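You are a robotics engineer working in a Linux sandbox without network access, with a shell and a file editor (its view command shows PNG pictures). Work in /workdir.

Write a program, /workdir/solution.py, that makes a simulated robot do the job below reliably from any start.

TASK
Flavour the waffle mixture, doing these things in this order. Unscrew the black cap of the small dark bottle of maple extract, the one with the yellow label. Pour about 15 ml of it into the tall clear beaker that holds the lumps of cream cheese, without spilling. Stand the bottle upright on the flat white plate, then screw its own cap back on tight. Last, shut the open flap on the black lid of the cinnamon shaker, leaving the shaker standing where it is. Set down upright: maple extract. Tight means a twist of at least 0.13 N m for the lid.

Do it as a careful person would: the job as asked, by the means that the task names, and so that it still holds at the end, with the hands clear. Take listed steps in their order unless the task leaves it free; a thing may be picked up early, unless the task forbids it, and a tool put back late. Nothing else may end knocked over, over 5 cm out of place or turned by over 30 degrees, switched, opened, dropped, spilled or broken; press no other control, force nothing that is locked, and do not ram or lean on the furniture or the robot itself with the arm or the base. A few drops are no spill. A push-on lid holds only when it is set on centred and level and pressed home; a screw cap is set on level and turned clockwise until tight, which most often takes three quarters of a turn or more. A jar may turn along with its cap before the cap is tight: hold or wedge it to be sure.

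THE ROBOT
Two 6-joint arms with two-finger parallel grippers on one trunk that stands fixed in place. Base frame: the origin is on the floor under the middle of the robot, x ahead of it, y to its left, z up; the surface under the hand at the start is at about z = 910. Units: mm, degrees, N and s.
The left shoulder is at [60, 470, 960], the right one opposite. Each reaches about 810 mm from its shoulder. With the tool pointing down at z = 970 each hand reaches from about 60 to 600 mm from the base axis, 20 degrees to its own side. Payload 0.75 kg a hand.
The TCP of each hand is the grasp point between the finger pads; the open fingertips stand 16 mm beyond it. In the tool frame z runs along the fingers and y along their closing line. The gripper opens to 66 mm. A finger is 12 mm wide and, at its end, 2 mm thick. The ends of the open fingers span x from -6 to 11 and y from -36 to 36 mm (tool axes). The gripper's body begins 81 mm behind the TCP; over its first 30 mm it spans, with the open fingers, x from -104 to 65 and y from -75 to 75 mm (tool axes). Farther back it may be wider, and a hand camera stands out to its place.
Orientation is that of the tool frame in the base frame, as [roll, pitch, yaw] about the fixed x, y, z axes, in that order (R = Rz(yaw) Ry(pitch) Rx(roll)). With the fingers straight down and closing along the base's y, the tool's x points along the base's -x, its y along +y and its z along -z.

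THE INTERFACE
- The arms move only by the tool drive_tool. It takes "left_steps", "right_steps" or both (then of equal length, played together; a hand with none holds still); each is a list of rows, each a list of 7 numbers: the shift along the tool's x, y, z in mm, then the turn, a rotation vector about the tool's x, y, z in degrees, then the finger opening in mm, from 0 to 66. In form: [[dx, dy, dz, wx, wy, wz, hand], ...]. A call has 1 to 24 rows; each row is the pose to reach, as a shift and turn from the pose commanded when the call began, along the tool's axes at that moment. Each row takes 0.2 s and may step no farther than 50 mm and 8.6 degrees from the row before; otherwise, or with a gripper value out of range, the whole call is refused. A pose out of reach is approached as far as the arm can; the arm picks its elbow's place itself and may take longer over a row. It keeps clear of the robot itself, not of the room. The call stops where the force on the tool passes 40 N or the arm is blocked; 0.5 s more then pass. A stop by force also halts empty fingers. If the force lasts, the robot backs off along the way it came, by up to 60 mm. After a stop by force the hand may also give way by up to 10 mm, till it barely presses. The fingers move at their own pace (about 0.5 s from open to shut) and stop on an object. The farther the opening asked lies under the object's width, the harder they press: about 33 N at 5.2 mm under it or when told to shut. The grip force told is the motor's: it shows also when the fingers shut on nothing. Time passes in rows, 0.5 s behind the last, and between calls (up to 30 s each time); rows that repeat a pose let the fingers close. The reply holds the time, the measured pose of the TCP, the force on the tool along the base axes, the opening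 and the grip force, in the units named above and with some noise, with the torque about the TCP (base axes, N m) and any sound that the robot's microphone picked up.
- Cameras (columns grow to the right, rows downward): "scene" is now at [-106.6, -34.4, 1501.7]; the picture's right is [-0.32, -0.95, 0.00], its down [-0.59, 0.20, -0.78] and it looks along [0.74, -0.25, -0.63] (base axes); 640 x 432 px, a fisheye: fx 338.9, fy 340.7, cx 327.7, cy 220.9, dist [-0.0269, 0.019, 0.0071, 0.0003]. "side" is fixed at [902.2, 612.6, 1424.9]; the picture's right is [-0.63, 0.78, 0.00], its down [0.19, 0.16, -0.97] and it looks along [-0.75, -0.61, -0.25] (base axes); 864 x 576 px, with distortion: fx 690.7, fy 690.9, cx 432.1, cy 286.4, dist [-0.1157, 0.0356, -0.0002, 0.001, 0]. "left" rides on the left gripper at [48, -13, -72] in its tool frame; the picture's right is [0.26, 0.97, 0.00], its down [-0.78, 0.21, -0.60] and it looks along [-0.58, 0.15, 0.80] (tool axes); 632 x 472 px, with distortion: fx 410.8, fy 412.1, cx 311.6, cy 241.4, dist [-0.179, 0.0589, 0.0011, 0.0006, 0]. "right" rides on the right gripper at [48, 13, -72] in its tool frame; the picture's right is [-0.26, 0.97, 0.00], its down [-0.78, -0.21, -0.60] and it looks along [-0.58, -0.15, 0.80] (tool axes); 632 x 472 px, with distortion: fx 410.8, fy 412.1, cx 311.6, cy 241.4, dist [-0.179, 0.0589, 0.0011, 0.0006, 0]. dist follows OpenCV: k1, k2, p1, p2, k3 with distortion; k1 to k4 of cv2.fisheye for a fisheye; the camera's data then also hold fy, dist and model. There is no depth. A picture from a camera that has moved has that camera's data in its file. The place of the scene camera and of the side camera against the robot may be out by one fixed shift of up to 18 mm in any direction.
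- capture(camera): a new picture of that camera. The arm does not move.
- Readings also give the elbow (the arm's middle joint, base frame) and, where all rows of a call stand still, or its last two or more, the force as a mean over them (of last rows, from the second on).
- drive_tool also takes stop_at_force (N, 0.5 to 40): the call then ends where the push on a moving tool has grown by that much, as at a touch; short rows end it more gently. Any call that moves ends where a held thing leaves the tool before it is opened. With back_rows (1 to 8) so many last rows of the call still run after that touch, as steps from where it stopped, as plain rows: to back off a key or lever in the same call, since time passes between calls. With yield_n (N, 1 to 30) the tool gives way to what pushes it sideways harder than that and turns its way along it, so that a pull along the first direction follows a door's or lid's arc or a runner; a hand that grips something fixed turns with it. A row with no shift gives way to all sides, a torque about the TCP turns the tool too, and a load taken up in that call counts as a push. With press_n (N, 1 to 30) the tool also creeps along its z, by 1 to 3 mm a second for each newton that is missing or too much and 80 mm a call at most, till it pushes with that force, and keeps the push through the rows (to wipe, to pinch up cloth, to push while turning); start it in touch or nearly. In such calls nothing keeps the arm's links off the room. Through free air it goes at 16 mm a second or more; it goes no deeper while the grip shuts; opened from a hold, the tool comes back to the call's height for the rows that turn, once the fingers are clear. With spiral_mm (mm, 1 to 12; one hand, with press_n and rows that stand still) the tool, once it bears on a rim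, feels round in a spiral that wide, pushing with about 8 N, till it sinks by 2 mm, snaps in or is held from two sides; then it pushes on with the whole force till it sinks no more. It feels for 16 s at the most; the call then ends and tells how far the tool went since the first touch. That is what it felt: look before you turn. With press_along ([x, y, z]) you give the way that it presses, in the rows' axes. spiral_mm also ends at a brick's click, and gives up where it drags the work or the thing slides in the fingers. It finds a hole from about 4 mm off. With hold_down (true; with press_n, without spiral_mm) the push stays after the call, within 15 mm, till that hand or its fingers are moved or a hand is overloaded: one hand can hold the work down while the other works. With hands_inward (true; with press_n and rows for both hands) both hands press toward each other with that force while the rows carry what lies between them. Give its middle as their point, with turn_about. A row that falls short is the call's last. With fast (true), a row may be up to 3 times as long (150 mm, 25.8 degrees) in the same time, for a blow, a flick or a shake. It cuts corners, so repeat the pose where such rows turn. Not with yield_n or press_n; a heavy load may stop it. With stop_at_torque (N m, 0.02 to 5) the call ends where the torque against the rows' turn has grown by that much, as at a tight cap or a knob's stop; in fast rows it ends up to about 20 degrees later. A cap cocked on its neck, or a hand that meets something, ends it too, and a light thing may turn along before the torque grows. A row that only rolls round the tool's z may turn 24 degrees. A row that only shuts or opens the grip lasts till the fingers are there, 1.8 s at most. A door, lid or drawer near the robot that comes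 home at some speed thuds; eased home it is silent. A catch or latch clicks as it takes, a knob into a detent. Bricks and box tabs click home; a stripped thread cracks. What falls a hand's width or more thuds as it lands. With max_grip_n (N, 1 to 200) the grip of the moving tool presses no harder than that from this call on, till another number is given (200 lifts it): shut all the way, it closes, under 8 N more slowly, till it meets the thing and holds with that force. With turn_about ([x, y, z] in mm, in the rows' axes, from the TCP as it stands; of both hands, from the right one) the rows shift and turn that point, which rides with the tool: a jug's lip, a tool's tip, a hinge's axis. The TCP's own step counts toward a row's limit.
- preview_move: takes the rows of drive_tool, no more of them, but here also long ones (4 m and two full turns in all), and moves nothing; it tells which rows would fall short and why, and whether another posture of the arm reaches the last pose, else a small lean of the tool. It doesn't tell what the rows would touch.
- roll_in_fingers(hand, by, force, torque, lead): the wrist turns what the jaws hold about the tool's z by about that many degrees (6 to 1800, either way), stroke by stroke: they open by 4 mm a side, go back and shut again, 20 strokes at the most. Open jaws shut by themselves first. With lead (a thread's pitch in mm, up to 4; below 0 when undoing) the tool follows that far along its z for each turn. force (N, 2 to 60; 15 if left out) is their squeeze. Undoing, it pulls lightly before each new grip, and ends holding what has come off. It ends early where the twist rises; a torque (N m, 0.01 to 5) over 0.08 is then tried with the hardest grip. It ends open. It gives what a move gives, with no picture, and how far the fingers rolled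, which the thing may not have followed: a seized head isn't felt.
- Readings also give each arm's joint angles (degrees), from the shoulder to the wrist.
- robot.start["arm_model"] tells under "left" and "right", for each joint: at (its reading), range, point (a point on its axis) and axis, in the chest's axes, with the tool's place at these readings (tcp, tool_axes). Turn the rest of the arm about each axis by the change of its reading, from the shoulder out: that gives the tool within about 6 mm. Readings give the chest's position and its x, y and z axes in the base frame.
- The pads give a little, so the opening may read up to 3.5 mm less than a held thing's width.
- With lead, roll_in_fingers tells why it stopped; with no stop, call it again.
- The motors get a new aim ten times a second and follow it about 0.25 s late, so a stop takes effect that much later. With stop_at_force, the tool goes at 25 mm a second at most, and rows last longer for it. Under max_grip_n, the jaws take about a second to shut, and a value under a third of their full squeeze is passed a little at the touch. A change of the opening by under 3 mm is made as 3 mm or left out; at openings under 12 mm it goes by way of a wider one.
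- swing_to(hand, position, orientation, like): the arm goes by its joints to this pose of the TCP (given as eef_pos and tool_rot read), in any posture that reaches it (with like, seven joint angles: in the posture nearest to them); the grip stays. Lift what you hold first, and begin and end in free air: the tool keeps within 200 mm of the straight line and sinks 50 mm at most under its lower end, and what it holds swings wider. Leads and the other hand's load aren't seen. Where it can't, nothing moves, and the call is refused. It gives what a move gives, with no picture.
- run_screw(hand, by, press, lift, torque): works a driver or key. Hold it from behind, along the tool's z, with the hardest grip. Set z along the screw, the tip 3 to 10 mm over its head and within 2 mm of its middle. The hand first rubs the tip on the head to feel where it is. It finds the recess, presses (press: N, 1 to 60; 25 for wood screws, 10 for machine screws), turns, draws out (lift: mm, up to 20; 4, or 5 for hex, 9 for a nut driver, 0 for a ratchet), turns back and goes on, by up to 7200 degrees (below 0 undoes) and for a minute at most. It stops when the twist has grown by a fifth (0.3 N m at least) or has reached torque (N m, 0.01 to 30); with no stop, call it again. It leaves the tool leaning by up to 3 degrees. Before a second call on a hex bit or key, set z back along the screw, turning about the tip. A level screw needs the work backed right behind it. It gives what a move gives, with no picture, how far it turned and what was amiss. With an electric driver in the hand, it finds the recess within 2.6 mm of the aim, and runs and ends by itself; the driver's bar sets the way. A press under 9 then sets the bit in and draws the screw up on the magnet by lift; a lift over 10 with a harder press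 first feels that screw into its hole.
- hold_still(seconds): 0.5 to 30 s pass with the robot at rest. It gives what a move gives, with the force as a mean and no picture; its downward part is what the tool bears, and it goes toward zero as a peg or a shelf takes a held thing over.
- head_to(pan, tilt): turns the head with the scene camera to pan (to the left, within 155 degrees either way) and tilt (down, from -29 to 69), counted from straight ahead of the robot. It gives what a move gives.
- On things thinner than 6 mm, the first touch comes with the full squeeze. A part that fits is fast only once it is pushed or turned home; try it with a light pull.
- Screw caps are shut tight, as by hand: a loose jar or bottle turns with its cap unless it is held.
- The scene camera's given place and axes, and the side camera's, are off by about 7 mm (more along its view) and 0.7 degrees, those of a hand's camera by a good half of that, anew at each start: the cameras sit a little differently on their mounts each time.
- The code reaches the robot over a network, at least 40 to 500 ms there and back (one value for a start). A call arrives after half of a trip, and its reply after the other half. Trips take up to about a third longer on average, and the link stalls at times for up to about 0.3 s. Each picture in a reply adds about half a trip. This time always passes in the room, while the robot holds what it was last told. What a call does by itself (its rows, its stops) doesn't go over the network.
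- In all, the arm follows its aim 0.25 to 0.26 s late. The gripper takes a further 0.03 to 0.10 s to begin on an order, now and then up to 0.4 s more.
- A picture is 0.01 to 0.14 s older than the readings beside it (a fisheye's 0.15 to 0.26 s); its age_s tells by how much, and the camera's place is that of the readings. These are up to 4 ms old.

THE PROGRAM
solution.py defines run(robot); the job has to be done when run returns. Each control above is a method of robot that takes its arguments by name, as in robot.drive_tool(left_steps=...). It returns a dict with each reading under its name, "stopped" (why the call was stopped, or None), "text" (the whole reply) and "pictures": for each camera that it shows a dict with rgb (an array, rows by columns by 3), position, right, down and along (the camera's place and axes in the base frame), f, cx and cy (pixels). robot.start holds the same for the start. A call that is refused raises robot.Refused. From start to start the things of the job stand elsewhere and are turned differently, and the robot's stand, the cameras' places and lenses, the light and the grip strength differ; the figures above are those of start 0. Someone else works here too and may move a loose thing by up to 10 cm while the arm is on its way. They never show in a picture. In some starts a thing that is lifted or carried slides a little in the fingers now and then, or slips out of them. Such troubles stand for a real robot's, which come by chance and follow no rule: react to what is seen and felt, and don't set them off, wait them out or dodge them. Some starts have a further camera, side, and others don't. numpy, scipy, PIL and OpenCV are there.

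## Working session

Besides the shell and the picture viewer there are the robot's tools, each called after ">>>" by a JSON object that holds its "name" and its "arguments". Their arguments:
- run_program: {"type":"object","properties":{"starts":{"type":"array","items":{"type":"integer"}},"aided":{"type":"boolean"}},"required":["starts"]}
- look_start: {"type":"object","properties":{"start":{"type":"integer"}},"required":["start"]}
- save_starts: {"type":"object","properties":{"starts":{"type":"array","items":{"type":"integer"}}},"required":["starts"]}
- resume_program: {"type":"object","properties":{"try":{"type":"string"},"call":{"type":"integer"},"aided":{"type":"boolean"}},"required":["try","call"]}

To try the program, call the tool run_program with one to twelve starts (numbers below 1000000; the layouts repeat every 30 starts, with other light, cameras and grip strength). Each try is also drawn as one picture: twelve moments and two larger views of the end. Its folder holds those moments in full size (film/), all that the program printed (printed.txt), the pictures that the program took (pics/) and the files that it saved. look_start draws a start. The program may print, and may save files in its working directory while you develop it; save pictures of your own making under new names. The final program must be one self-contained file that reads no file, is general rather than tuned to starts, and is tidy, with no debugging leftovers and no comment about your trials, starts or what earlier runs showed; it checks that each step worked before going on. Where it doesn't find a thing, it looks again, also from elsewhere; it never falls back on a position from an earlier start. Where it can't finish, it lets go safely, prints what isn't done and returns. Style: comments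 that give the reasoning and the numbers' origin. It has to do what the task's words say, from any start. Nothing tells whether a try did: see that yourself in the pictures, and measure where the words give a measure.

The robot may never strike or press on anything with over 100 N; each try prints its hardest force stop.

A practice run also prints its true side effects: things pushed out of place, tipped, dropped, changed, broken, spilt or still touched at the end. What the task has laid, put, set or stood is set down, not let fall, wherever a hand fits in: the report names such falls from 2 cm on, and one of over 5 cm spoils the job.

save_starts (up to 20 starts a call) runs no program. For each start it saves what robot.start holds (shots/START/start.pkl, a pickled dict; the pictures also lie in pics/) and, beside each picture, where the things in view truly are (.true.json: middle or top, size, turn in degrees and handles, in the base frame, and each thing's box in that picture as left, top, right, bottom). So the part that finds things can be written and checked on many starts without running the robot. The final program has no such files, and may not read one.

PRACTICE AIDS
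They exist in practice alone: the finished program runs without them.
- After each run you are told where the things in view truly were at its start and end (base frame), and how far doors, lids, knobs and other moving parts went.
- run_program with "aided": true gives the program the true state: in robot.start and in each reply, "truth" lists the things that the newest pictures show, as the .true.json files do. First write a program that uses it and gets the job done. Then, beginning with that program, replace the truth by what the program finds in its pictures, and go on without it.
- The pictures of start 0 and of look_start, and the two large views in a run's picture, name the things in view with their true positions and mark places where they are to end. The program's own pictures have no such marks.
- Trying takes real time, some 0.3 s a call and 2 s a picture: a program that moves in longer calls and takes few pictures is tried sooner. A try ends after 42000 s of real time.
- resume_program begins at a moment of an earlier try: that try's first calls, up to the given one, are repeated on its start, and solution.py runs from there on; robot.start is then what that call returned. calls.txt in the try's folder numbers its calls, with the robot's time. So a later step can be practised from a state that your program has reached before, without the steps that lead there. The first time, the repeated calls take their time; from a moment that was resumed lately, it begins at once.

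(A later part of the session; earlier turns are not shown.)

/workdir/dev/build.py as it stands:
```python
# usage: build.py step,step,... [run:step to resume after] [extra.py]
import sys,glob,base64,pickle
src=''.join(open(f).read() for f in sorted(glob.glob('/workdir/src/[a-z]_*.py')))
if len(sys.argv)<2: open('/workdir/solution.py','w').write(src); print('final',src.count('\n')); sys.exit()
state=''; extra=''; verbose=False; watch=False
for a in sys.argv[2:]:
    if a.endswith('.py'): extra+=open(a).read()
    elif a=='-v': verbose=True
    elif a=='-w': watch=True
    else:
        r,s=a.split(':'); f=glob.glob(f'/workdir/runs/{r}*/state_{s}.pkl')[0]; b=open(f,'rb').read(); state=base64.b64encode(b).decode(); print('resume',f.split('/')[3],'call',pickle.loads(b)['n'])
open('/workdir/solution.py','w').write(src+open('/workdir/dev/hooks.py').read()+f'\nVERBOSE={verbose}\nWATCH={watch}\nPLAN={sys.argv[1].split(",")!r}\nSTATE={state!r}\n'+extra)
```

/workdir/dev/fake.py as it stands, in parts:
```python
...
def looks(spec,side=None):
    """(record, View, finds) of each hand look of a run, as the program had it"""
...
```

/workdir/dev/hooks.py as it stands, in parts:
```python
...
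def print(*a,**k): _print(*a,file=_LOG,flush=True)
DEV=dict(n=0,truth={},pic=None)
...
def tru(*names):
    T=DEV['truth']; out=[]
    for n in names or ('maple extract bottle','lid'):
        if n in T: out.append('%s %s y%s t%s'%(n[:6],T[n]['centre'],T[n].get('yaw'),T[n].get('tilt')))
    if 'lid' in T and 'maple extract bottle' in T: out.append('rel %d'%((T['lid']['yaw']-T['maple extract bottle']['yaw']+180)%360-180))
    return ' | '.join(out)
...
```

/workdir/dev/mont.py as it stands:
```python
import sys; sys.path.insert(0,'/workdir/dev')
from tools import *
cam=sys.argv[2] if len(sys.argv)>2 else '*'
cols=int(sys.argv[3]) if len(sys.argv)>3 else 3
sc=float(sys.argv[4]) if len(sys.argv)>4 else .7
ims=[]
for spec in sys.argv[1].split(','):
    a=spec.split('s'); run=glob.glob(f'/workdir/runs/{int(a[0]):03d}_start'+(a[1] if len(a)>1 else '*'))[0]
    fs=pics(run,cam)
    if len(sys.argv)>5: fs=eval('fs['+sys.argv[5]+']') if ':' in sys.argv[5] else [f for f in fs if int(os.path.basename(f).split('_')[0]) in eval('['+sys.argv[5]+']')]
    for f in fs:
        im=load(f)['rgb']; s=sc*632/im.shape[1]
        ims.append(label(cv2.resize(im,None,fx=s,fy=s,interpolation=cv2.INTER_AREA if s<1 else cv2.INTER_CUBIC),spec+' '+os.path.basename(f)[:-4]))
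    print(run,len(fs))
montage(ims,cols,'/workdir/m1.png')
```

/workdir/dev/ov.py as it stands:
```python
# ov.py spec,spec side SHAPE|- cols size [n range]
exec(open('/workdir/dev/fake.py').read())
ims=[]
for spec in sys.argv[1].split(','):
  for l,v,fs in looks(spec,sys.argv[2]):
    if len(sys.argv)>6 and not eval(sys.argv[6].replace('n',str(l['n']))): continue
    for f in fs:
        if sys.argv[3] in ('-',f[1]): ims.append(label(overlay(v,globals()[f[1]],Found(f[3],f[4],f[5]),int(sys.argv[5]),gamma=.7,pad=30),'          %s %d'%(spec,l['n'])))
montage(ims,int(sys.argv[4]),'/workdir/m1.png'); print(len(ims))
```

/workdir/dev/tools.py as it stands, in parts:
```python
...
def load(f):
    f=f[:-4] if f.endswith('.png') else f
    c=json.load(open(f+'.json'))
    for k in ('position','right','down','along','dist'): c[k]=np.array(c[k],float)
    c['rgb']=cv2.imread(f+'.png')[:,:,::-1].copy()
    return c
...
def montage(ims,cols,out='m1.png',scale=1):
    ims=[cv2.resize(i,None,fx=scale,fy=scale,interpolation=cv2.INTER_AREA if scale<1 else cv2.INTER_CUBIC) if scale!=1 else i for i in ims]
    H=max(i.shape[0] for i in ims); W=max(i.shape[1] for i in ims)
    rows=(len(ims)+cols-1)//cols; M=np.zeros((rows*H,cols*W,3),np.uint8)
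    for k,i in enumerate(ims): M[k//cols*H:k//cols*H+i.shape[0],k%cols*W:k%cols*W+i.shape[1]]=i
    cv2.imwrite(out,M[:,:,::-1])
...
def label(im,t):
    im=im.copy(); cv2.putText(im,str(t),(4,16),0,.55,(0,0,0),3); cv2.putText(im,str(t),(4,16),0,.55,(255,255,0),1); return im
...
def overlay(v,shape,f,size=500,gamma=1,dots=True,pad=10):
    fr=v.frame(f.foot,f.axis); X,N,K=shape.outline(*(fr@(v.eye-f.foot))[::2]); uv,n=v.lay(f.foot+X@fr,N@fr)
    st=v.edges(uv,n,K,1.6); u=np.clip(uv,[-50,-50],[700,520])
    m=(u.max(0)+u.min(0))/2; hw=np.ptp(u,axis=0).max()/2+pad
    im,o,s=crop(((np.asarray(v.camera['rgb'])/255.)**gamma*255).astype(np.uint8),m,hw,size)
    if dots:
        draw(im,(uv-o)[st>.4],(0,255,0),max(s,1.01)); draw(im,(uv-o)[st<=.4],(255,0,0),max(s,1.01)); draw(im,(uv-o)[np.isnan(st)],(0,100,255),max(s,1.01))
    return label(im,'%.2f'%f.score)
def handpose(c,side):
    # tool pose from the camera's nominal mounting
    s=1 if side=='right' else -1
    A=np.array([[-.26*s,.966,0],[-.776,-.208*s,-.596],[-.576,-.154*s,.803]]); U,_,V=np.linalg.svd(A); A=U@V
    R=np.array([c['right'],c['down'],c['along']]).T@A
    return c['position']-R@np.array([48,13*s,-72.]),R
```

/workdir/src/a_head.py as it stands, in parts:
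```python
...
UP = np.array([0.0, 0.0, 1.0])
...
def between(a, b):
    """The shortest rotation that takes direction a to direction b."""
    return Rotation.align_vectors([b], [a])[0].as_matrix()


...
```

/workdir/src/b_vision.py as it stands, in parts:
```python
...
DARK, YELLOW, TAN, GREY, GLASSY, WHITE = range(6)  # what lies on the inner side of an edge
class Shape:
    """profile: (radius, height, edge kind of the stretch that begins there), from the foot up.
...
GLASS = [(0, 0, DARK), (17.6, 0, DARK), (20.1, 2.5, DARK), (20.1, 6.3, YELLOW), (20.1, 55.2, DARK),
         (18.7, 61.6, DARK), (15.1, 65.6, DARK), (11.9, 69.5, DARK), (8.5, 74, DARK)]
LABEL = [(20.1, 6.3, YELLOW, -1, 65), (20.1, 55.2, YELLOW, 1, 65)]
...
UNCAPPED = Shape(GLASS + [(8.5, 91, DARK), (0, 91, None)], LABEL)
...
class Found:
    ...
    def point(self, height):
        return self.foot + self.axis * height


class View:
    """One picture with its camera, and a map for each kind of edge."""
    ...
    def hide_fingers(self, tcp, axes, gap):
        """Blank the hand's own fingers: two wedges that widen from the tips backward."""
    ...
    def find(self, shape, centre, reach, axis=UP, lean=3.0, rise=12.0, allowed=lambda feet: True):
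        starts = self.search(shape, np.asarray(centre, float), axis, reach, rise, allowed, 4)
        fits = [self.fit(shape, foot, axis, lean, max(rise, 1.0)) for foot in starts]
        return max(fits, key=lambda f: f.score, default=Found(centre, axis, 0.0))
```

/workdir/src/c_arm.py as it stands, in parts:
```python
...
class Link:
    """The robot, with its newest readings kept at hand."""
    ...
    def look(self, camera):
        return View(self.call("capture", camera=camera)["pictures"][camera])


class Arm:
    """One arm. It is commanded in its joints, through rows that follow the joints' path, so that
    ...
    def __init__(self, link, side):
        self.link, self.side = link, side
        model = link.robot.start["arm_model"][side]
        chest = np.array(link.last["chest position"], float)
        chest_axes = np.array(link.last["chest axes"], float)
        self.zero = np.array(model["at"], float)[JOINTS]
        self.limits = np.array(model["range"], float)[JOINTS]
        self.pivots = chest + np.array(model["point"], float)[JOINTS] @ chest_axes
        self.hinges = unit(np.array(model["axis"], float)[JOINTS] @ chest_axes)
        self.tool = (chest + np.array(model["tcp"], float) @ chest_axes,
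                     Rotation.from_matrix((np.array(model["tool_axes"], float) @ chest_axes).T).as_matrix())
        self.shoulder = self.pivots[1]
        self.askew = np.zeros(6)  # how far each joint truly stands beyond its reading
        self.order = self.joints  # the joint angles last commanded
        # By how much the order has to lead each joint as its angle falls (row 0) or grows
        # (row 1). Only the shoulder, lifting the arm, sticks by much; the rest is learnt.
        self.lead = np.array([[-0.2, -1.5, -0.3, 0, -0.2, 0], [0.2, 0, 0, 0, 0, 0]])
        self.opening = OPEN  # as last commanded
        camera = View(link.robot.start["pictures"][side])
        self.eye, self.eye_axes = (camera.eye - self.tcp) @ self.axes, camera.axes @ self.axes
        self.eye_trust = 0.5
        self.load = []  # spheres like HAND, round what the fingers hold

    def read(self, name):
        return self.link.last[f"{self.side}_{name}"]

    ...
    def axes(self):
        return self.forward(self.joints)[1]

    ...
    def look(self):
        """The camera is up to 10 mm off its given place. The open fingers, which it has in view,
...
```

```bash
cd /workdir; sed -n '/== fetch_bottle/,/== park_cap/p' runs/039_start12/log.txt | cut -c1-190 | grep -v "lower\|fingers 66"; python3 dev/ov.py 39s12 left LABELLED 4 380; cp m1.png m2.png;  python3 dev/ov.py 39s7 right UNCAPPED 4 380
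```

```text
== fetch_bottle call 50 t 105.0 real 176 maple  [125.0, -43.0, 1034.0] y24.0 t1 | lid [124.0, -43.0, 1074.0] y24.0 t1 | rel 0
   find (53, 'left') LABELLED 0.94 [ 142.2  -35.6 1004. ] d [30.8  5.9 14.1] lean [3.1 4.1]
   find (56, 'left') LABELLED 0.94 [ 137.1  -28.2 1002.6] d [-5.1  7.4 -1.5] lean [3.6 3.4]
   find (58, 'left') LABELLED 0.88 [ 133.3  -30.  1001.2] d [-3.9 -1.8 -1.3] lean [4.3 2.5]
   fingers 0 60 left [ 134.5  -29.8 1029.8] q [ 79.4   9.  129.1  -6.9 -50.1   8.9] lead [ 0.1 -1.7 -0.9  0.3  0.1 -0.1] gap 38.3 F [-2.2, 1.8, -0.6] T 0.04
== hand_to_left call 60 t 125.7 real 48 maple  [125.0, -41.0, 1034.0] y23.0 t2 | lid [124.0, -41.0, 1074.0] y24.0 t2 | rel 1
   fingers 27 61 right [ 109.6  -38.6 1079.6] q [ 84.   16.2  64.6  -1.1  99.9 165.6] lead [-0.3 -0.4 -0.4  0.9  0.  -0.1] gap 26.4 F [0.1, -6.5, -2.8] T 0.04
   fingers 38 68 right [ 108.8  -38.2 1069.5] q [ 84.   15.5  67.6  -0.9  97.1 165.6] lead [-0.3 -0.2  0.3  0.6 -0.3 -0.1] gap 38.3 F [-0.2, 2.3, 4.9] T -0.01
   fingers 0 76 right [ 111.3  -35.2 1077.1] q [ 83.7  16.8  64.3  -0.9  99.6 165.2] lead [-0.4 -0.4  0.2  0.5 -0.2 -0. ] gap 21.4 F [-0.8, -6.1, 1.0] T -0.02
   grip was 90.4 now 87.4
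    76 left [ 135.9  -30.4 1030.4] q [ 79.4   9.  128.9  -6.6 -49.7   8.8] lead [ 0.1 -1.7 -0.7  0.  -0.3  0. ] gap 38.3 F [0.7, 0.6, -4.0] T -0.04
   hang_cap 16.0
   find (80, 'left') LABELLED 0.65 [ 134.   -27.6 1002.1] d [2.3 4.1 1.3] lean [ 3.3 -1.9]
== unscrew call 80 t 154.8 real 39 maple  [124.0, -40.0, 1034.0] y23.0 t6 | lid [123.0, -44.0, 1097.0] y-27.0 t4 | rel -50
   fingers 33 99 right [ 433.8 -538.8  926.8] q [-11.1   8.4 105.5   1.4  65.2   0.5] lead [-0.6  0.7  0.4 -0.7 -0.2 -0.1] gap 32.7 F [1.5, 2.4, 10.5] T -0.1
   stood [ 433.1 -543.6  910.5]
== park_cap call 101 t 189.3 real 51 maple  [126.0, -40.0, 1040.0] y23.0 t6 | lid [448.0, -553.0, 919.0] y71.0 t0 | rel 48
7
5
```

View /workdir/m2.png

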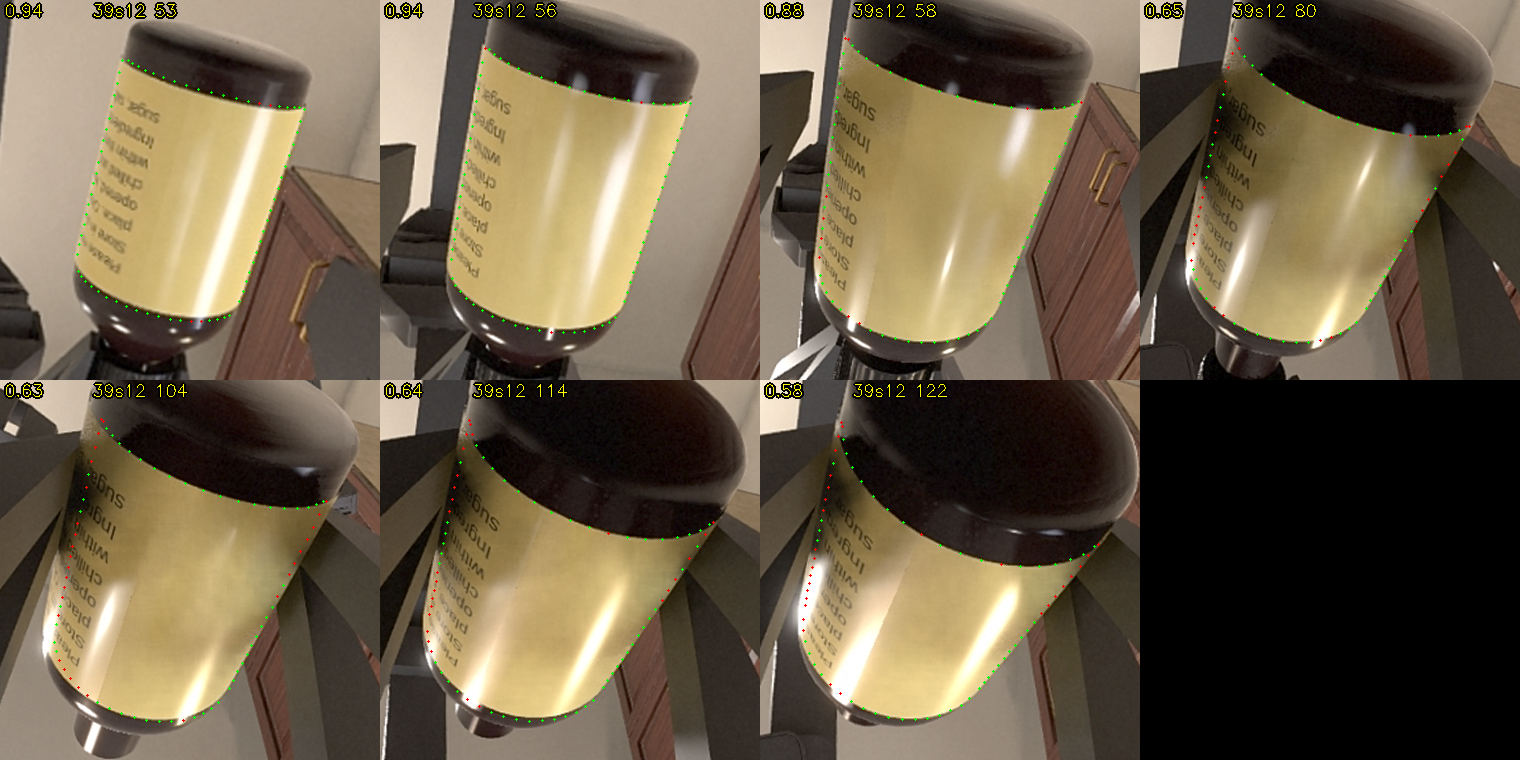

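View /workdir/m1.png

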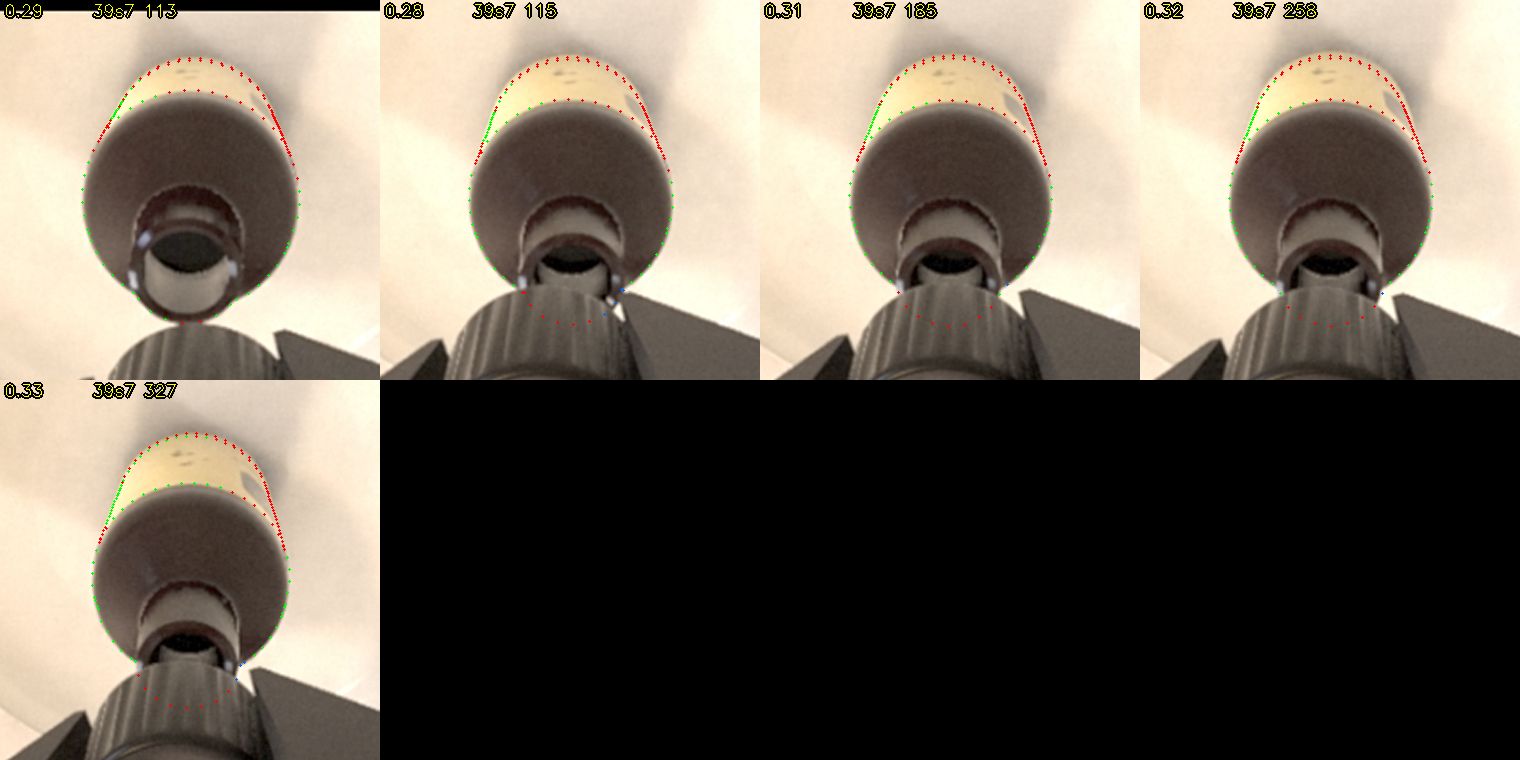

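```bash
cd /workdir; cat dev/fake.py; sed -n 1,53p dev/tools.py | grep "^def"; python3 - <<'E'
exec(open('/workdir/dev/fake.py').read())
import pickle
for r in ('039_start7','039_start10','039_start11','038_start6','033_start5'):
    st=pickle.load(open(f'/workdir/runs/{r}/state_pick_cap.pkl','rb')); a=st['arms']['right']
    print(r,'eye',a['eye'],'trust %.2f'%a['eye_trust'],'askew',a['askew'])
    C,F=pickle.load(open(f'/workdir/runs/{r}/log.pkl','rb')); L={l['n']:l for l in pickle.load(open(f'/workdir/runs/{r}/looks.pkl','rb'))}
    for f in F:
        if f[1]=='UNCAPPED':
            l=L[f[0][0]]; T=l['truth']; m=f[3]+91*f[4]; 
            true=np.array(T['maple extract bottle']['centre'])+[0,0,46]-(np.array(T['lid']['centre'])-[0,0,9])
            print('  ',f[0][0],'mouth in hand',(m-l['tcp'])@l['axes'],'axis',f[4]@l['axes']*57.3,' seen mouth-tcp',m-l['tcp'],'true mouth-rim',true,'lid tilt',T['lid']['tilt'],'tool lean',l['axes'][:2,2]*57.3)
E
```

```text
import sys,pickle; sys.path.insert(0,'/workdir/dev')
from tools import *
import glob as _g
def source(): return ''.join(open(f).read() for f in sorted(_g.glob('/workdir/src/[a-z]_*.py')))
exec(source())
np.set_printoptions(precision=1,suppress=True,linewidth=200)
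class Fake:
    def __init__(s,n): s.start=pickle.load(open(f'/workdir/shots/{n}/start.pkl','rb'))
def shots(run,side):
    """(call number, View, tcp, axes, gap) of each hand picture that a find used"""
    run=_g.glob(f'/workdir/runs/{run}*')[0]; C,F=pickle.load(open(run+'/log.pkl','rb'))
    for f in pics(run,side):
        c=load(f); p0,R0=handpose(c,side)
        def pose(r): return np.array(r[side+'_eef_pos']),Rotation.from_euler('xyz',r[side+'_tool_rot'],degrees=True).as_matrix(),r[side+'_finger_gap']
        ns=sorted({x[0][0] for x in F if x[0][1]==side})
        cand=[(n,pose([r for m,_,r in C if m<n][-1])) for n in ns if any(m<n for m,_,_ in C)]
        n,(p,R,g)=min(cand,key=lambda x:norm(x[1][0]-p0)+100*norm(x[1][1]-R0))
        if norm(p-p0)<5: yield n,View(c),p,R,g,f

def looks(spec,side=None):
    """(record, View, finds) of each hand look of a run, as the program had it"""
    a=spec.split('s'); run=_g.glob(f'/workdir/runs/{int(a[0]):03d}_start'+(a[1] if len(a)>1 else '*'))[0]
    C,F=pickle.load(open(run+'/log.pkl','rb')); L=pickle.load(open(run+'/looks.pkl','rb'))
    for sd in [side] if side else ['right','left']:
        fs=pics(run,sd); k=0
        for l in [l for l in L if l['side']==sd]:
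            while norm(np.array(json.load(open(fs[k][:-4]+'.json'))['position'])-l['pos'])>.11: k+=1
            v=View(load(fs[k])); k+=1; v.eye,v.axes=l['eye'],l['vaxes']; v.hide_fingers(l['tcp'],l['axes'],l['gap'])
            yield l,v,[f for f in F if f[0][0]==l['n']]
def load(f):
def proj(c,P):
def circle(c,r,n=48):
def draw(im,uv,col=(0,255,0),s=1):
def montage(ims,cols,out='m1.png',scale=1):
def lastrun(k=-1): return sorted(glob.glob('/workdir/runs/*'),key=lambda p:int(os.path.basename(p).split('_')[0]))[k]
def pics(run,cam='*'): return [f for f in sorted(glob.glob(f'{run}/pics/*_{cam}.png'),key=lambda p:int(os.path.basename(p).split('_')[0])) if not os.path.basename(f).startswith('000')]
def label(im,t):
def truths(s):
def crop(im,m,hw,size,hh=None):
def overlay(v,shape,f,size=500,gamma=1,dots=True,pad=10):
def handpose(c,side):
039_start7 eye [ 49.7  14.4 -64.5] trust 0.94 askew [ 0.   0.   0.  -0.8  2.   0. ]
   113 mouth in hand [ 8.3 -0.6 44.5] axis [  1.6   0.9 -57.3]  seen mouth-tcp [  8.    1.2 -44.6] true mouth-rim [  7.   1. -29.] lid tilt 1 tool lean [-0.3 -0.1]
   115 mouth in hand [-1.2  3.  47.3] axis [  1.5   0.1 -57.3]  seen mouth-tcp [ -0.3  -3.  -47.3] true mouth-rim [ -5.  -2. -32.] lid tilt 1 tool lean [0.8 0.1]
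   185 mouth in hand [ 0.5 -0.6 44. ] axis [  0.4   0.5 -57.3]  seen mouth-tcp [  0.8   0.6 -44. ] true mouth-rim [ -4.   2. -29.] lid tilt 2 tool lean [ 0.4 -0.1]
   258 mouth in hand [ 1.1  0.9 43.7] axis [  0.3   0.5 -57.3]  seen mouth-tcp [  1.   -0.9 -43.7] true mouth-rim [ -4.   0. -28.] lid tilt 3 tool lean [-0.2 -0. ]
   327 mouth in hand [ 0.2  0.2 41.8] axis [ -1.2  -0.8 -57.3]  seen mouth-tcp [  0.1   0.  -41.8] true mouth-rim [ -4.   2. -27.] lid tilt 4 tool lean [-0.2  0.3]
039_start10 eye [ 45.5   8.9 -64.3] trust 0.95 askew [ 0.   0.   0.  -3.1  0.6  0. ]
   151 mouth in hand [ 0.8 -1.4 45.9] axis [ -0.2   0.1 -57.3]  seen mouth-tcp [  0.5   1.5 -45.9] true mouth-rim [ -1.   1. -28.] lid tilt 1 tool lean [ 0.2 -0.1]
039_start11 eye [ 41.6   8.6 -67.5] trust 0.97 askew [0.  0.  0.  0.1 1.4 0. ]
   148 mouth in hand [ 0.1  1.5 43.9] axis [ -0.4   0.6 -57.3]  seen mouth-tcp [  0.5  -1.4 -43.9] true mouth-rim [  0.  -2. -28.] lid tilt 0 tool lean [0.1 0. ]
038_start6 eye [ 47.   12.1 -72.6] trust 0.98 askew [0.  0.  0.  1.9 1.9 0. ]
   116 mouth in hand [ 7.9 -3.8 54.2] axis [  0.6   1.  -57.3]  seen mouth-tcp [  7.4   4.8 -54.2] true mouth-rim [  7.   5. -32.] lid tilt 1 tool lean [ 0.4 -0.5]
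   118 mouth in hand [ 0.4 -2.2 51. ] axis [  0.5   0.2 -57.3]  seen mouth-tcp [  0.3   2.  -51. ] true mouth-rim [  0.   2. -29.] lid tilt 1 tool lean [ 0.4 -0.4]
033_start5 eye [ 44.5  14.1 -64.5] trust 0.94 askew [0.  0.  0.  2.5 1.4 0. ]
   156 mouth in hand [-3.8  2.5 53.5] axis [  1.4   0.7 -57.3]  seen mouth-tcp [ -1.8  -4.  -53.5] true mouth-rim [ -1.  -4. -35.] lid tilt 3 tool lean [ 0.9 -0.4]
```

```bash
cd /workdir; cat > dev/t27.py <<'E'
exec(open('/workdir/dev/fake.py').read())
TOP=[(20.1,55.2,DARK,-1,80)]
U=GLASS+[(8.5,91,DARK),(0,91,None)]
shapes={'old':UNCAPPED,'dark':Shape(U,LABEL+TOP),'darkfine':Shape(U,LABEL+TOP,1.5),'noyel':Shape([(r,h,None if k==YELLOW else k) for r,h,k in U],TOP,1.5)}
ims=[]
for spec in sys.argv[1].split(','):
  for l,v,fs in looks(spec,'right'):
    for f in fs:
      if f[1]!='UNCAPPED': continue
      T=l['truth']; true=np.array(T['maple extract bottle']['centre'])+[0,0,46]-(np.array(T['lid']['centre'])-[0,0,9])
      out=[]
      for k,s in shapes.items():
        g=v.find(s,f[2],25,lean=2,rise=12); m=g.point(91); R=between(g.axis,UP); e=R@(m-l['tcp']-l['axes'][:,2]*17)-true
        out.append('%s %.2f e%s z%.1f lean%s'%(k,g.score,e[:2],m[2],g.axis[:2]*57.3))
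        if k==sys.argv[2]: ims.append(label(overlay(v,s,g,380,gamma=1,pad=30),'        %s %d'%(spec,l['n'])))
      print(spec,l['n'],' | '.join(out))
montage(ims,4,'/workdir/m1.png')
E
python3 dev/t27.py 39s7,39s10,39s11,38s6,33s5 darkfine
```

```text
39s7 113 old 0.29 e[ 2. -0.] z1009.6 lean[ 2.  -0.6] | dark 0.27 e[0.8 0.1] z1007.7 lean[ 1.6 -0.8] | darkfine 0.28 e[ 1.1 -0.2] z1008.1 lean[ 1.8 -0.9] | noyel 0.55 e[1.3 0.2] z1007.4 lean[ 2.4 -0.7]
39s7 115 old 0.28 e[ 4.9 -1.1] z1009.4 lean[ 0.7 -0.1] | dark 0.29 e[ 4.  -1.2] z1008.5 lean[ 0.5 -0.3] | darkfine 0.29 e[ 4.1 -1.3] z1008.6 lean[ 0.6 -0.4] | noyel 0.45 e[11.9 -1.8] z1006.2 lean[ 8.2 -1. ]
39s7 185 old 0.31 e[ 4.7 -1.6] z1009.8 lean[ 0.1 -0.4] | dark 0.33 e[ 3.7 -1.5] z1008.8 lean[-0.3 -0.5] | darkfine 0.33 e[ 3.7 -1.6] z1008.9 lean[-0.2 -0.6] | noyel 0.47 e[ 4.7 -1.9] z1008.0 lean[ 1.1 -0.9]
39s7 258 old 0.32 e[ 5.3 -1.1] z1009.3 lean[ 0.5 -0.5] | dark 0.32 e[ 4.3 -0.9] z1008.6 lean[ 0.1 -0.4] | darkfine 0.32 e[ 4.4 -1. ] z1008.7 lean[ 0.2 -0.5] | noyel 0.45 e[ 4.7 -1.1] z1007.9 lean[ 0.9 -0.7]
39s7 327 old 0.33 e[ 3.7 -1.8] z1009.5 lean[-1.1  0.5] | dark 0.34 e[ 3.2 -1.9] z1009.0 lean[-1.3  0.4] | darkfine 0.35 e[ 3.  -1.7] z1008.8 lean[-1.4  0.5] | noyel 0.46 e[ 4.9 -2.5] z1007.8 lean[ 0.9 -0.3]
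39s10 151 old 0.33 e[1.3 0.5] z1009.3 lean[-0.4 -0.1] | dark 0.34 e[1.1 0.5] z1009.2 lean[-0.4 -0.1] | darkfine 0.37 e[1.1 0.5] z1009.0 lean[-0.4 -0.1] | noyel 0.48 e[4.6 1.8] z1008.3 lean[3.  1.1]
39s11 148 old 0.26 e[0.3 0.3] z1009.7 lean[-0.3 -0.7] | dark 0.28 e[-0.3  0.3] z1008.8 lean[-0.6 -0.7] | darkfine 0.30 e[-0.3  0.3] z1008.9 lean[-0.6 -0.7] | noyel 0.47 e[7.1 0.8] z1007.6 lean[ 6.7 -0.3]
38s6 116 old 0.34 e[ 0.5 -0.3] z1007.3 lean[ 0.4 -0.4] | dark 0.33 e[-0.3 -0.2] z1006.5 lean[ 0.1 -0.4] | darkfine 0.33 e[-0.4 -0.2] z1006.2 lean[ 0.  -0.4] | noyel 0.62 e[ 6.8 -1.1] z1004.8 lean[ 6.2 -1.2]
38s6 118 old 0.33 e[0.3 0.2] z1008.3 lean[0.1 0.3] | dark 0.36 e[-0.3  0.3] z1007.5 lean[-0.1  0.3] | darkfine 0.37 e[-0.3  0.3] z1007.8 lean[-0.1  0.3] | noyel 0.51 e[ 8.1 -1. ] z1005.2 lean[ 7.6 -0.9]
33s5 156 old 0.32 e[-0.7  0.2] z1008.1 lean[0.7 0.2] | dark 0.35 e[-1.   0.2] z1008.1 lean[0.6 0.2] | darkfine 0.37 e[-1.   0.1] z1008.1 lean[0.6 0.1] | noyel 0.52 e[7.5 1.5] z1005.7 lean[8.  1.2]
```

View /workdir/m1.png

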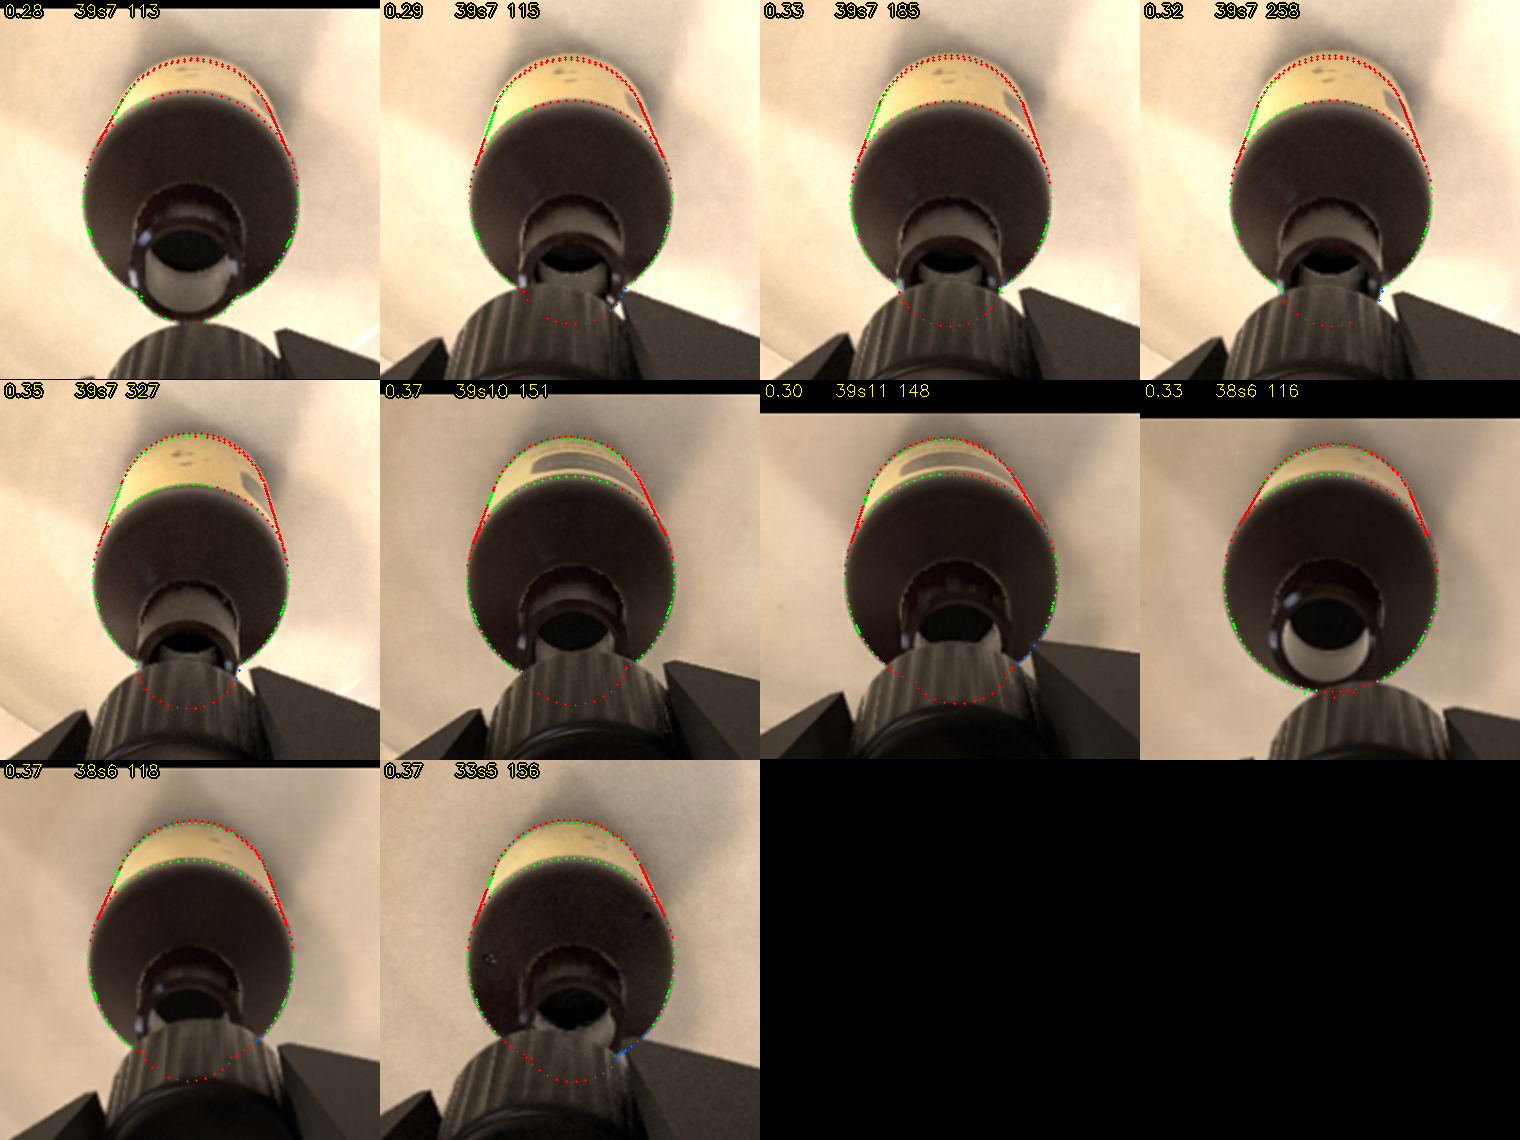

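```bash
cd /workdir; cat >> dev/x4.py <<'E'

def trace(job):
    c=Link.call
    def _t(self,name,**kw):
        r=c(self,name,**kw)
        if 'clock' in r: print('    ~',DEV['n'],'L',job.left.tcp,job.left.axes[:,0]*57.3,'R',job.right.tcp,job.right.gap,tru('maple extract bottle'))
        return r
    Link.call=_t
    s=Arm.set_fingers
    def _s(self,o):
        if o==0: self.link.look('right'); self.link.look('left')
        s(self,o)
    Arm.set_fingers=_s
E
python3 dev/build.py trace,hand_back 039_start12:park_cap dev/x4.py
```

```text
resume 039_start12 call 101
```

>>> {"name": "resume_program", "arguments": {"try": "039_start12", "call": 101, "aided": true}}

```text
start 12: the program ran to its end; ended at 227 s after 18 calls; force stops 0; side effects: extract is still touched; picture: runs/040_start12/film.png
truly, at the start (base frame, mm): maple extract bottle middle [498.0, -167.0, 955.0], turned -158.0 degrees; mixing beaker middle [479.0, -65.0, 1005.0], turned 83.0 degrees; side plate middle [410.0, -331.0, 920.0], turned -4.0 degrees; cinnamon shaker flap middle [429.0, 130.0, 1055.0], turned to 88.0 degrees (shut 0.0, open 110.0); tongs middle [564.0, -481.0, 925.0], turned -90.0 degrees; cinnamon shaker cap middle [430.0, 130.0, 1029.0], turned -90.0 degrees; lid middle [498.0, -167.0, 995.0], turned -158.0 degrees; cereal bowl middle [614.0, 327.0, 962.0], turned -90.0 degrees; cinnamon shaker middle [430.0, 130.0, 972.0], turned -90.0 degrees; stick blender middle [625.0, -391.0, 940.0], turned -90.0 degrees; blender button middle [625.0, -282.0, 969.0], slid to -0.0 (shut 0.0, open 3.0)
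truly, at the end (base frame, mm): maple extract bottle middle [123.0, -41.0, 1029.0], turned 23.0 degrees; mixing beaker middle [479.0, -65.0, 1005.0], turned 83.0 degrees; side plate middle [410.0, -331.0, 920.0], turned -4.0 degrees; cinnamon shaker flap middle [429.0, 130.0, 1055.0], turned to 88.0 degrees (shut 0.0, open 110.0); cinnamon shaker cap middle [430.0, 130.0, 1029.0], turned -90.0 degrees; cinnamon shaker middle [430.0, 130.0, 972.0], turned -90.0 degrees; cream cheese lump middle [479.0, -69.0, 939.0]; cream cheese slice middle [494.0, -67.0, 971.0]; cereal bowl middle [614.0, 327.0, 962.0], turned -90.0 degrees
truly, parts that move: cinnamon shaker flap turns from 0 (shut) to 110 (open) degrees: 88 at the start, 88 to 88 on the way, 88 at the end; blender button slides from 0 (shut) to 3 (open) mm: -0 at the start, -0 to -0 on the way, -0 at the end; left gadget drawer slides from 0 (shut) to 360 (open) mm: 0 at the start, 0 to 0 on the way, 0 at the end; right gadget drawer slides from 0 (shut) to 360 (open) mm: 0 at the start, 0 to 0 on the way, 0 at the end
```

```bash
cd /workdir; head -22 runs/040_start12/log.txt | cut -c1-170; python3 dev/mont.py 40s12 '*' 4 0.6 0:4
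```

```text
== trace call 101 t None real 0 
    ~ 102 L [ 135.   -30.6 1035.7] [ -3.9  -2.9 -57.1] R [ 298.3 -471.2 1161.7] 66.0 maple  [126.0, -40.0, 1040.0] y23.0 t6 | rel 48
    ~ 103 L [ 135.5  -31.1 1133.9] [ -4.9  -1.5 -57.1] R [ 297.6 -470.9 1162.9] 66.0 maple  [132.0, -41.0, 1137.0] y25.0 t7 | rel 46
   find (104, 'left') LABELLED 0.61 [ 134.9  -27.4 1105. ] d [-0.3  0.5 -0.3] lean [ 4.4 -2.8]
    ~ 105 L [ 132.8  -31.7 1028.9] [ -3.7  -1.9 -57.1] R [ 297.4 -470.8 1163.6] 66.0 maple  [123.0, -41.0, 1033.0] y23.0 t7 | rel 48
    ~ 106 L [ 132.4  -31.2 1026.8] [ -3.8  -1.8 -57.1] R [ 239.7 -124.1 1161. ] 66.0 maple  [123.0, -41.0, 1031.0] y23.0 t7 | rel 48
    ~ 107 L [ 132.2  -30.9 1026.2] [ -3.8  -1.7 -57.1] R [ 107.9  -36.4 1137.5] 66.0 maple  [123.0, -40.0, 1030.0] y23.0 t7 | rel 48
    ~ 108 L [ 132.2  -30.8 1025.7] [ -3.9  -1.7 -57.1] R [ 109.1  -35.  1068. ] 66.0 maple  [123.0, -40.0, 1029.0] y23.0 t7 | rel 48
    ~ 109 L [ 132.2  -30.7 1025.5] [ -3.9  -1.6 -57.1] R [ 111.1  -36.6 1071.1] 66.0 maple  [123.0, -40.0, 1029.0] y23.0 t7 | rel 48
    ~ 110 L [ 132.1  -30.7 1025.3] [ -3.9  -1.6 -57.1] R [ 110.1  -37.1 1079.5] 66.0 maple  [123.0, -40.0, 1029.0] y23.0 t7 | rel 48
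    ~ 111 L [ 132.1  -30.6 1025.1] [ -3.9  -1.6 -57.1] R [ 110.2  -37.6 1080.2] 66.0 maple  [123.0, -40.0, 1029.0] y23.0 t7 | rel 48
    ~ 112 L [ 132.3  -30.8 1024.9] [ -3.9  -1.6 -57.1] R [ 110.2  -38.1 1076.9] 66.0 maple  [123.0, -40.0, 1029.0] y23.0 t7 | rel 48
    ~ 115 L [ 132.6  -30.7 1024.7] [ -3.8  -1.6 -57.2] R [ 109.5  -38.2 1077.3] 15.8 maple  [123.0, -40.0, 1028.0] y23.0 t7 | rel 48
   fingers 0 115 right [ 109.5  -38.2 1077.3] q [  83.9   15.9   65.5   -0.9   98.9 -163.9] lead [-0.4 -2.   0.4  0.8 -0.3 -0.3] gap 15.8 F [1.3, 6.2, 0.6] T 0.04
    ~ 116 L [ 132.6  -30.8 1024.8] [ -3.7  -1.6 -57.2] R [ 109.5  -38.3 1077.4] 15.8 maple  [123.0, -40.0, 1029.0] y23.0 t7 | rel 48
   fingers 66 116 left [ 132.6  -30.8 1024.8] q [ 79.7   9.6 129.1  -6.9 -50.2   8.3] lead [ 0.2 -0.6 -0.2  0.4 -0.  -0.3] gap 66.0 F [0.4, 3.9, 3.4] T -0.02
    ~ 117 L [ 121.5   68.2 1027.8] [ -3.6  -2.1 -57.1] R [ 109.4  -38.5 1077.5] 15.8 maple  [123.0, -41.0, 1029.0] y23.0 t7 | rel 48
    ~ 118 L [ 112.8  231.4 1147.7] [-12.6  55.9   2.3] R [ 109.4  -38.9 1077.5] 15.8 maple  [123.0, -41.0, 1029.0] y23.0 t7 | rel 48
    ~ 119 L [ 298.2  469.3 1161.8] [-57.3   0.6  -0.2] R [ 109.4  -39.  1077.7] 15.8 maple  [123.0, -41.0, 1029.0] y23.0 t7 | rel 48
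   handed back 119 226.5 [ 109.4  -39.  1077.7] maple  [123.0, -41.0, 1029.0] y23.0 t7 | lid [448.0, -553.0, 919.0] y71.0 t0 | rel 48
== hand_back call 119 t 226.5 real 56 maple  [123.0, -41.0, 1029.0] y23.0 t7 | lid [448.0, -553.0, 919.0] y71.0 t0 | rel 48
/workdir/runs/040_start12 3
```

View /workdir/m1.png

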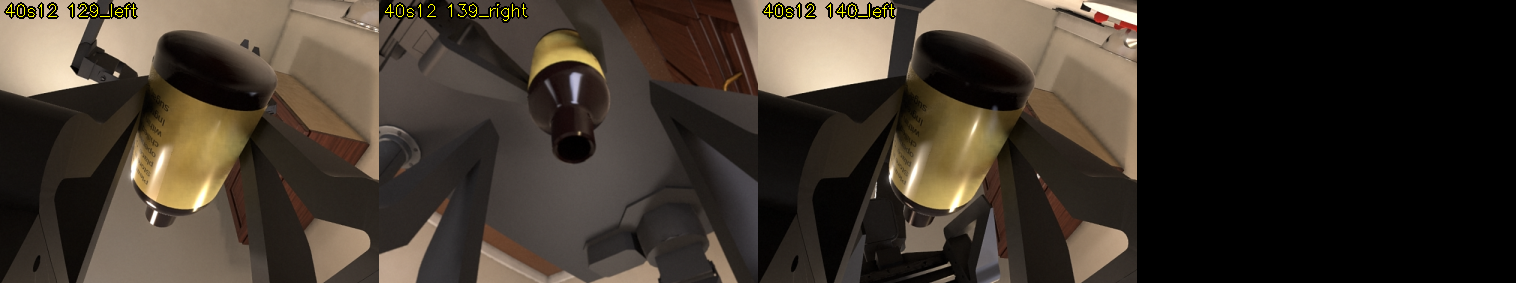

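```bash
cd /workdir; cat > dev/t28.py <<'E'
exec(open('/workdir/dev/fake.py').read())
TOP=[(20.1,55.2,DARK,-1,80)]
U=GLASS+[(8.5,91,DARK),(0,91,None)]
shapes={'old':UNCAPPED,'dark':Shape(U,LABEL+TOP,1.5)}
ims=[]
for l,v,fs in looks('40s12','right'):
    T=l['truth']['maple extract bottle']
    for k,s in shapes.items():
      for d in ([0,0,0],[5,-5,8],[-6,4,-8]):
        g=v.find(s,l['tcp']-91*UP+d,15,lean=6,rise=15); print(k,'%.2f'%g.score,g.point(45),g.axis[:2]*57.3,'in hand',(g.point(91)-l['tcp'])@l['axes'],T['centre'],T['tilt'])
      ims.append(overlay(v,s,g,500,gamma=.6,pad=30))
montage(ims,2,'/workdir/m1.png')
E
python3 dev/t28.py
```

```text
Traceback (most recent call last):
  File "/workdir/dev/t28.py", line 12, in <module>
    montage(ims,2,'/workdir/m1.png')
    ~~~~~~~^^^^^^^^^^^^^^^^^^^^^^^^^
  File "/workdir/dev/tools.py", line 24, in montage
    H=max(i.shape[0] for i in ims); W=max(i.shape[1] for i in ims)
ValueError: max() iterable argument is empty
```

View /workdir/m1.png

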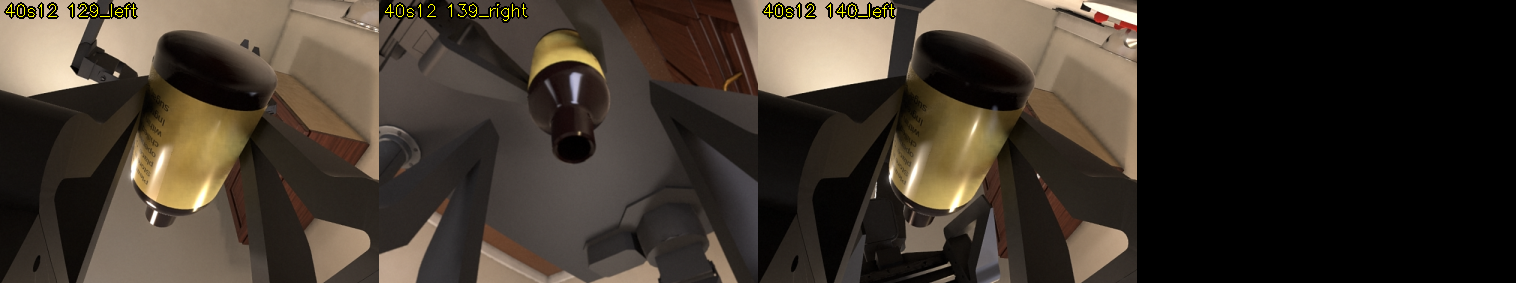

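```bash
cd /workdir; cat > dev/t28.py <<'E'
exec(open('/workdir/dev/fake.py').read())
TOP=[(20.1,55.2,DARK,-1,80)]
U=GLASS+[(8.5,91,DARK),(0,91,None)]
shapes={'old':UNCAPPED,'dark':Shape(U,LABEL+TOP,1.5)}
ims=[]
a=pickle.load(open('/workdir/runs/040_start12/state_hand_back.pkl','rb'))['arms']['right']
c=load('/workdir/runs/040_start12/pics/139_right.png'); tcp,axes=handpose(c,'right'); v=View(c); v.eye,v.axes=tcp+axes@a['eye'],a['eye_axes']@axes.T; v.hide_fingers(tcp,axes,66); print(a['askew'],a['eye'],tcp)
for k,s in shapes.items():
      for d in ([0,0,0],[5,-5,8],[-6,4,-8]):
        g=v.find(s,tcp-91*UP+d,15,lean=6,rise=15); print(k,'%.2f'%g.score,g.point(45),g.axis[:2]*57.3,'in hand',(g.point(91)-tcp)@axes)
      ims.append(overlay(v,s,g,500,gamma=.6,pad=30))
montage(ims,2,'/workdir/m1.png')
E
python3 dev/t28.py
```

```text
[0.  0.  0.  2.3 2.8 0. ] [ 50.7  11.1 -71.6] [ 119.8  -29.1 1077.1]
old 0.51 [ 120.2  -27.7 1026.9] [-4.1 -8.4] in hand [-6.3 -0.8  4.4]
old 0.52 [ 120.2  -27.7 1027. ] [-4.1 -8.3] in hand [-6.2 -0.8  4.3]
old 0.52 [ 120.3  -27.7 1027. ] [-4.1 -8.3] in hand [-6.2 -0.8  4.3]
dark 0.56 [ 120.2  -27.8 1026.6] [-4.2 -8.5] in hand [-6.6 -0.8  4.7]
dark 0.56 [ 120.2  -27.8 1026.7] [-4.2 -8.5] in hand [-6.6 -0.8  4.6]
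dark 0.56 [ 120.2  -27.8 1026.6] [-4.2 -8.5] in hand [-6.6 -0.8  4.7]
```

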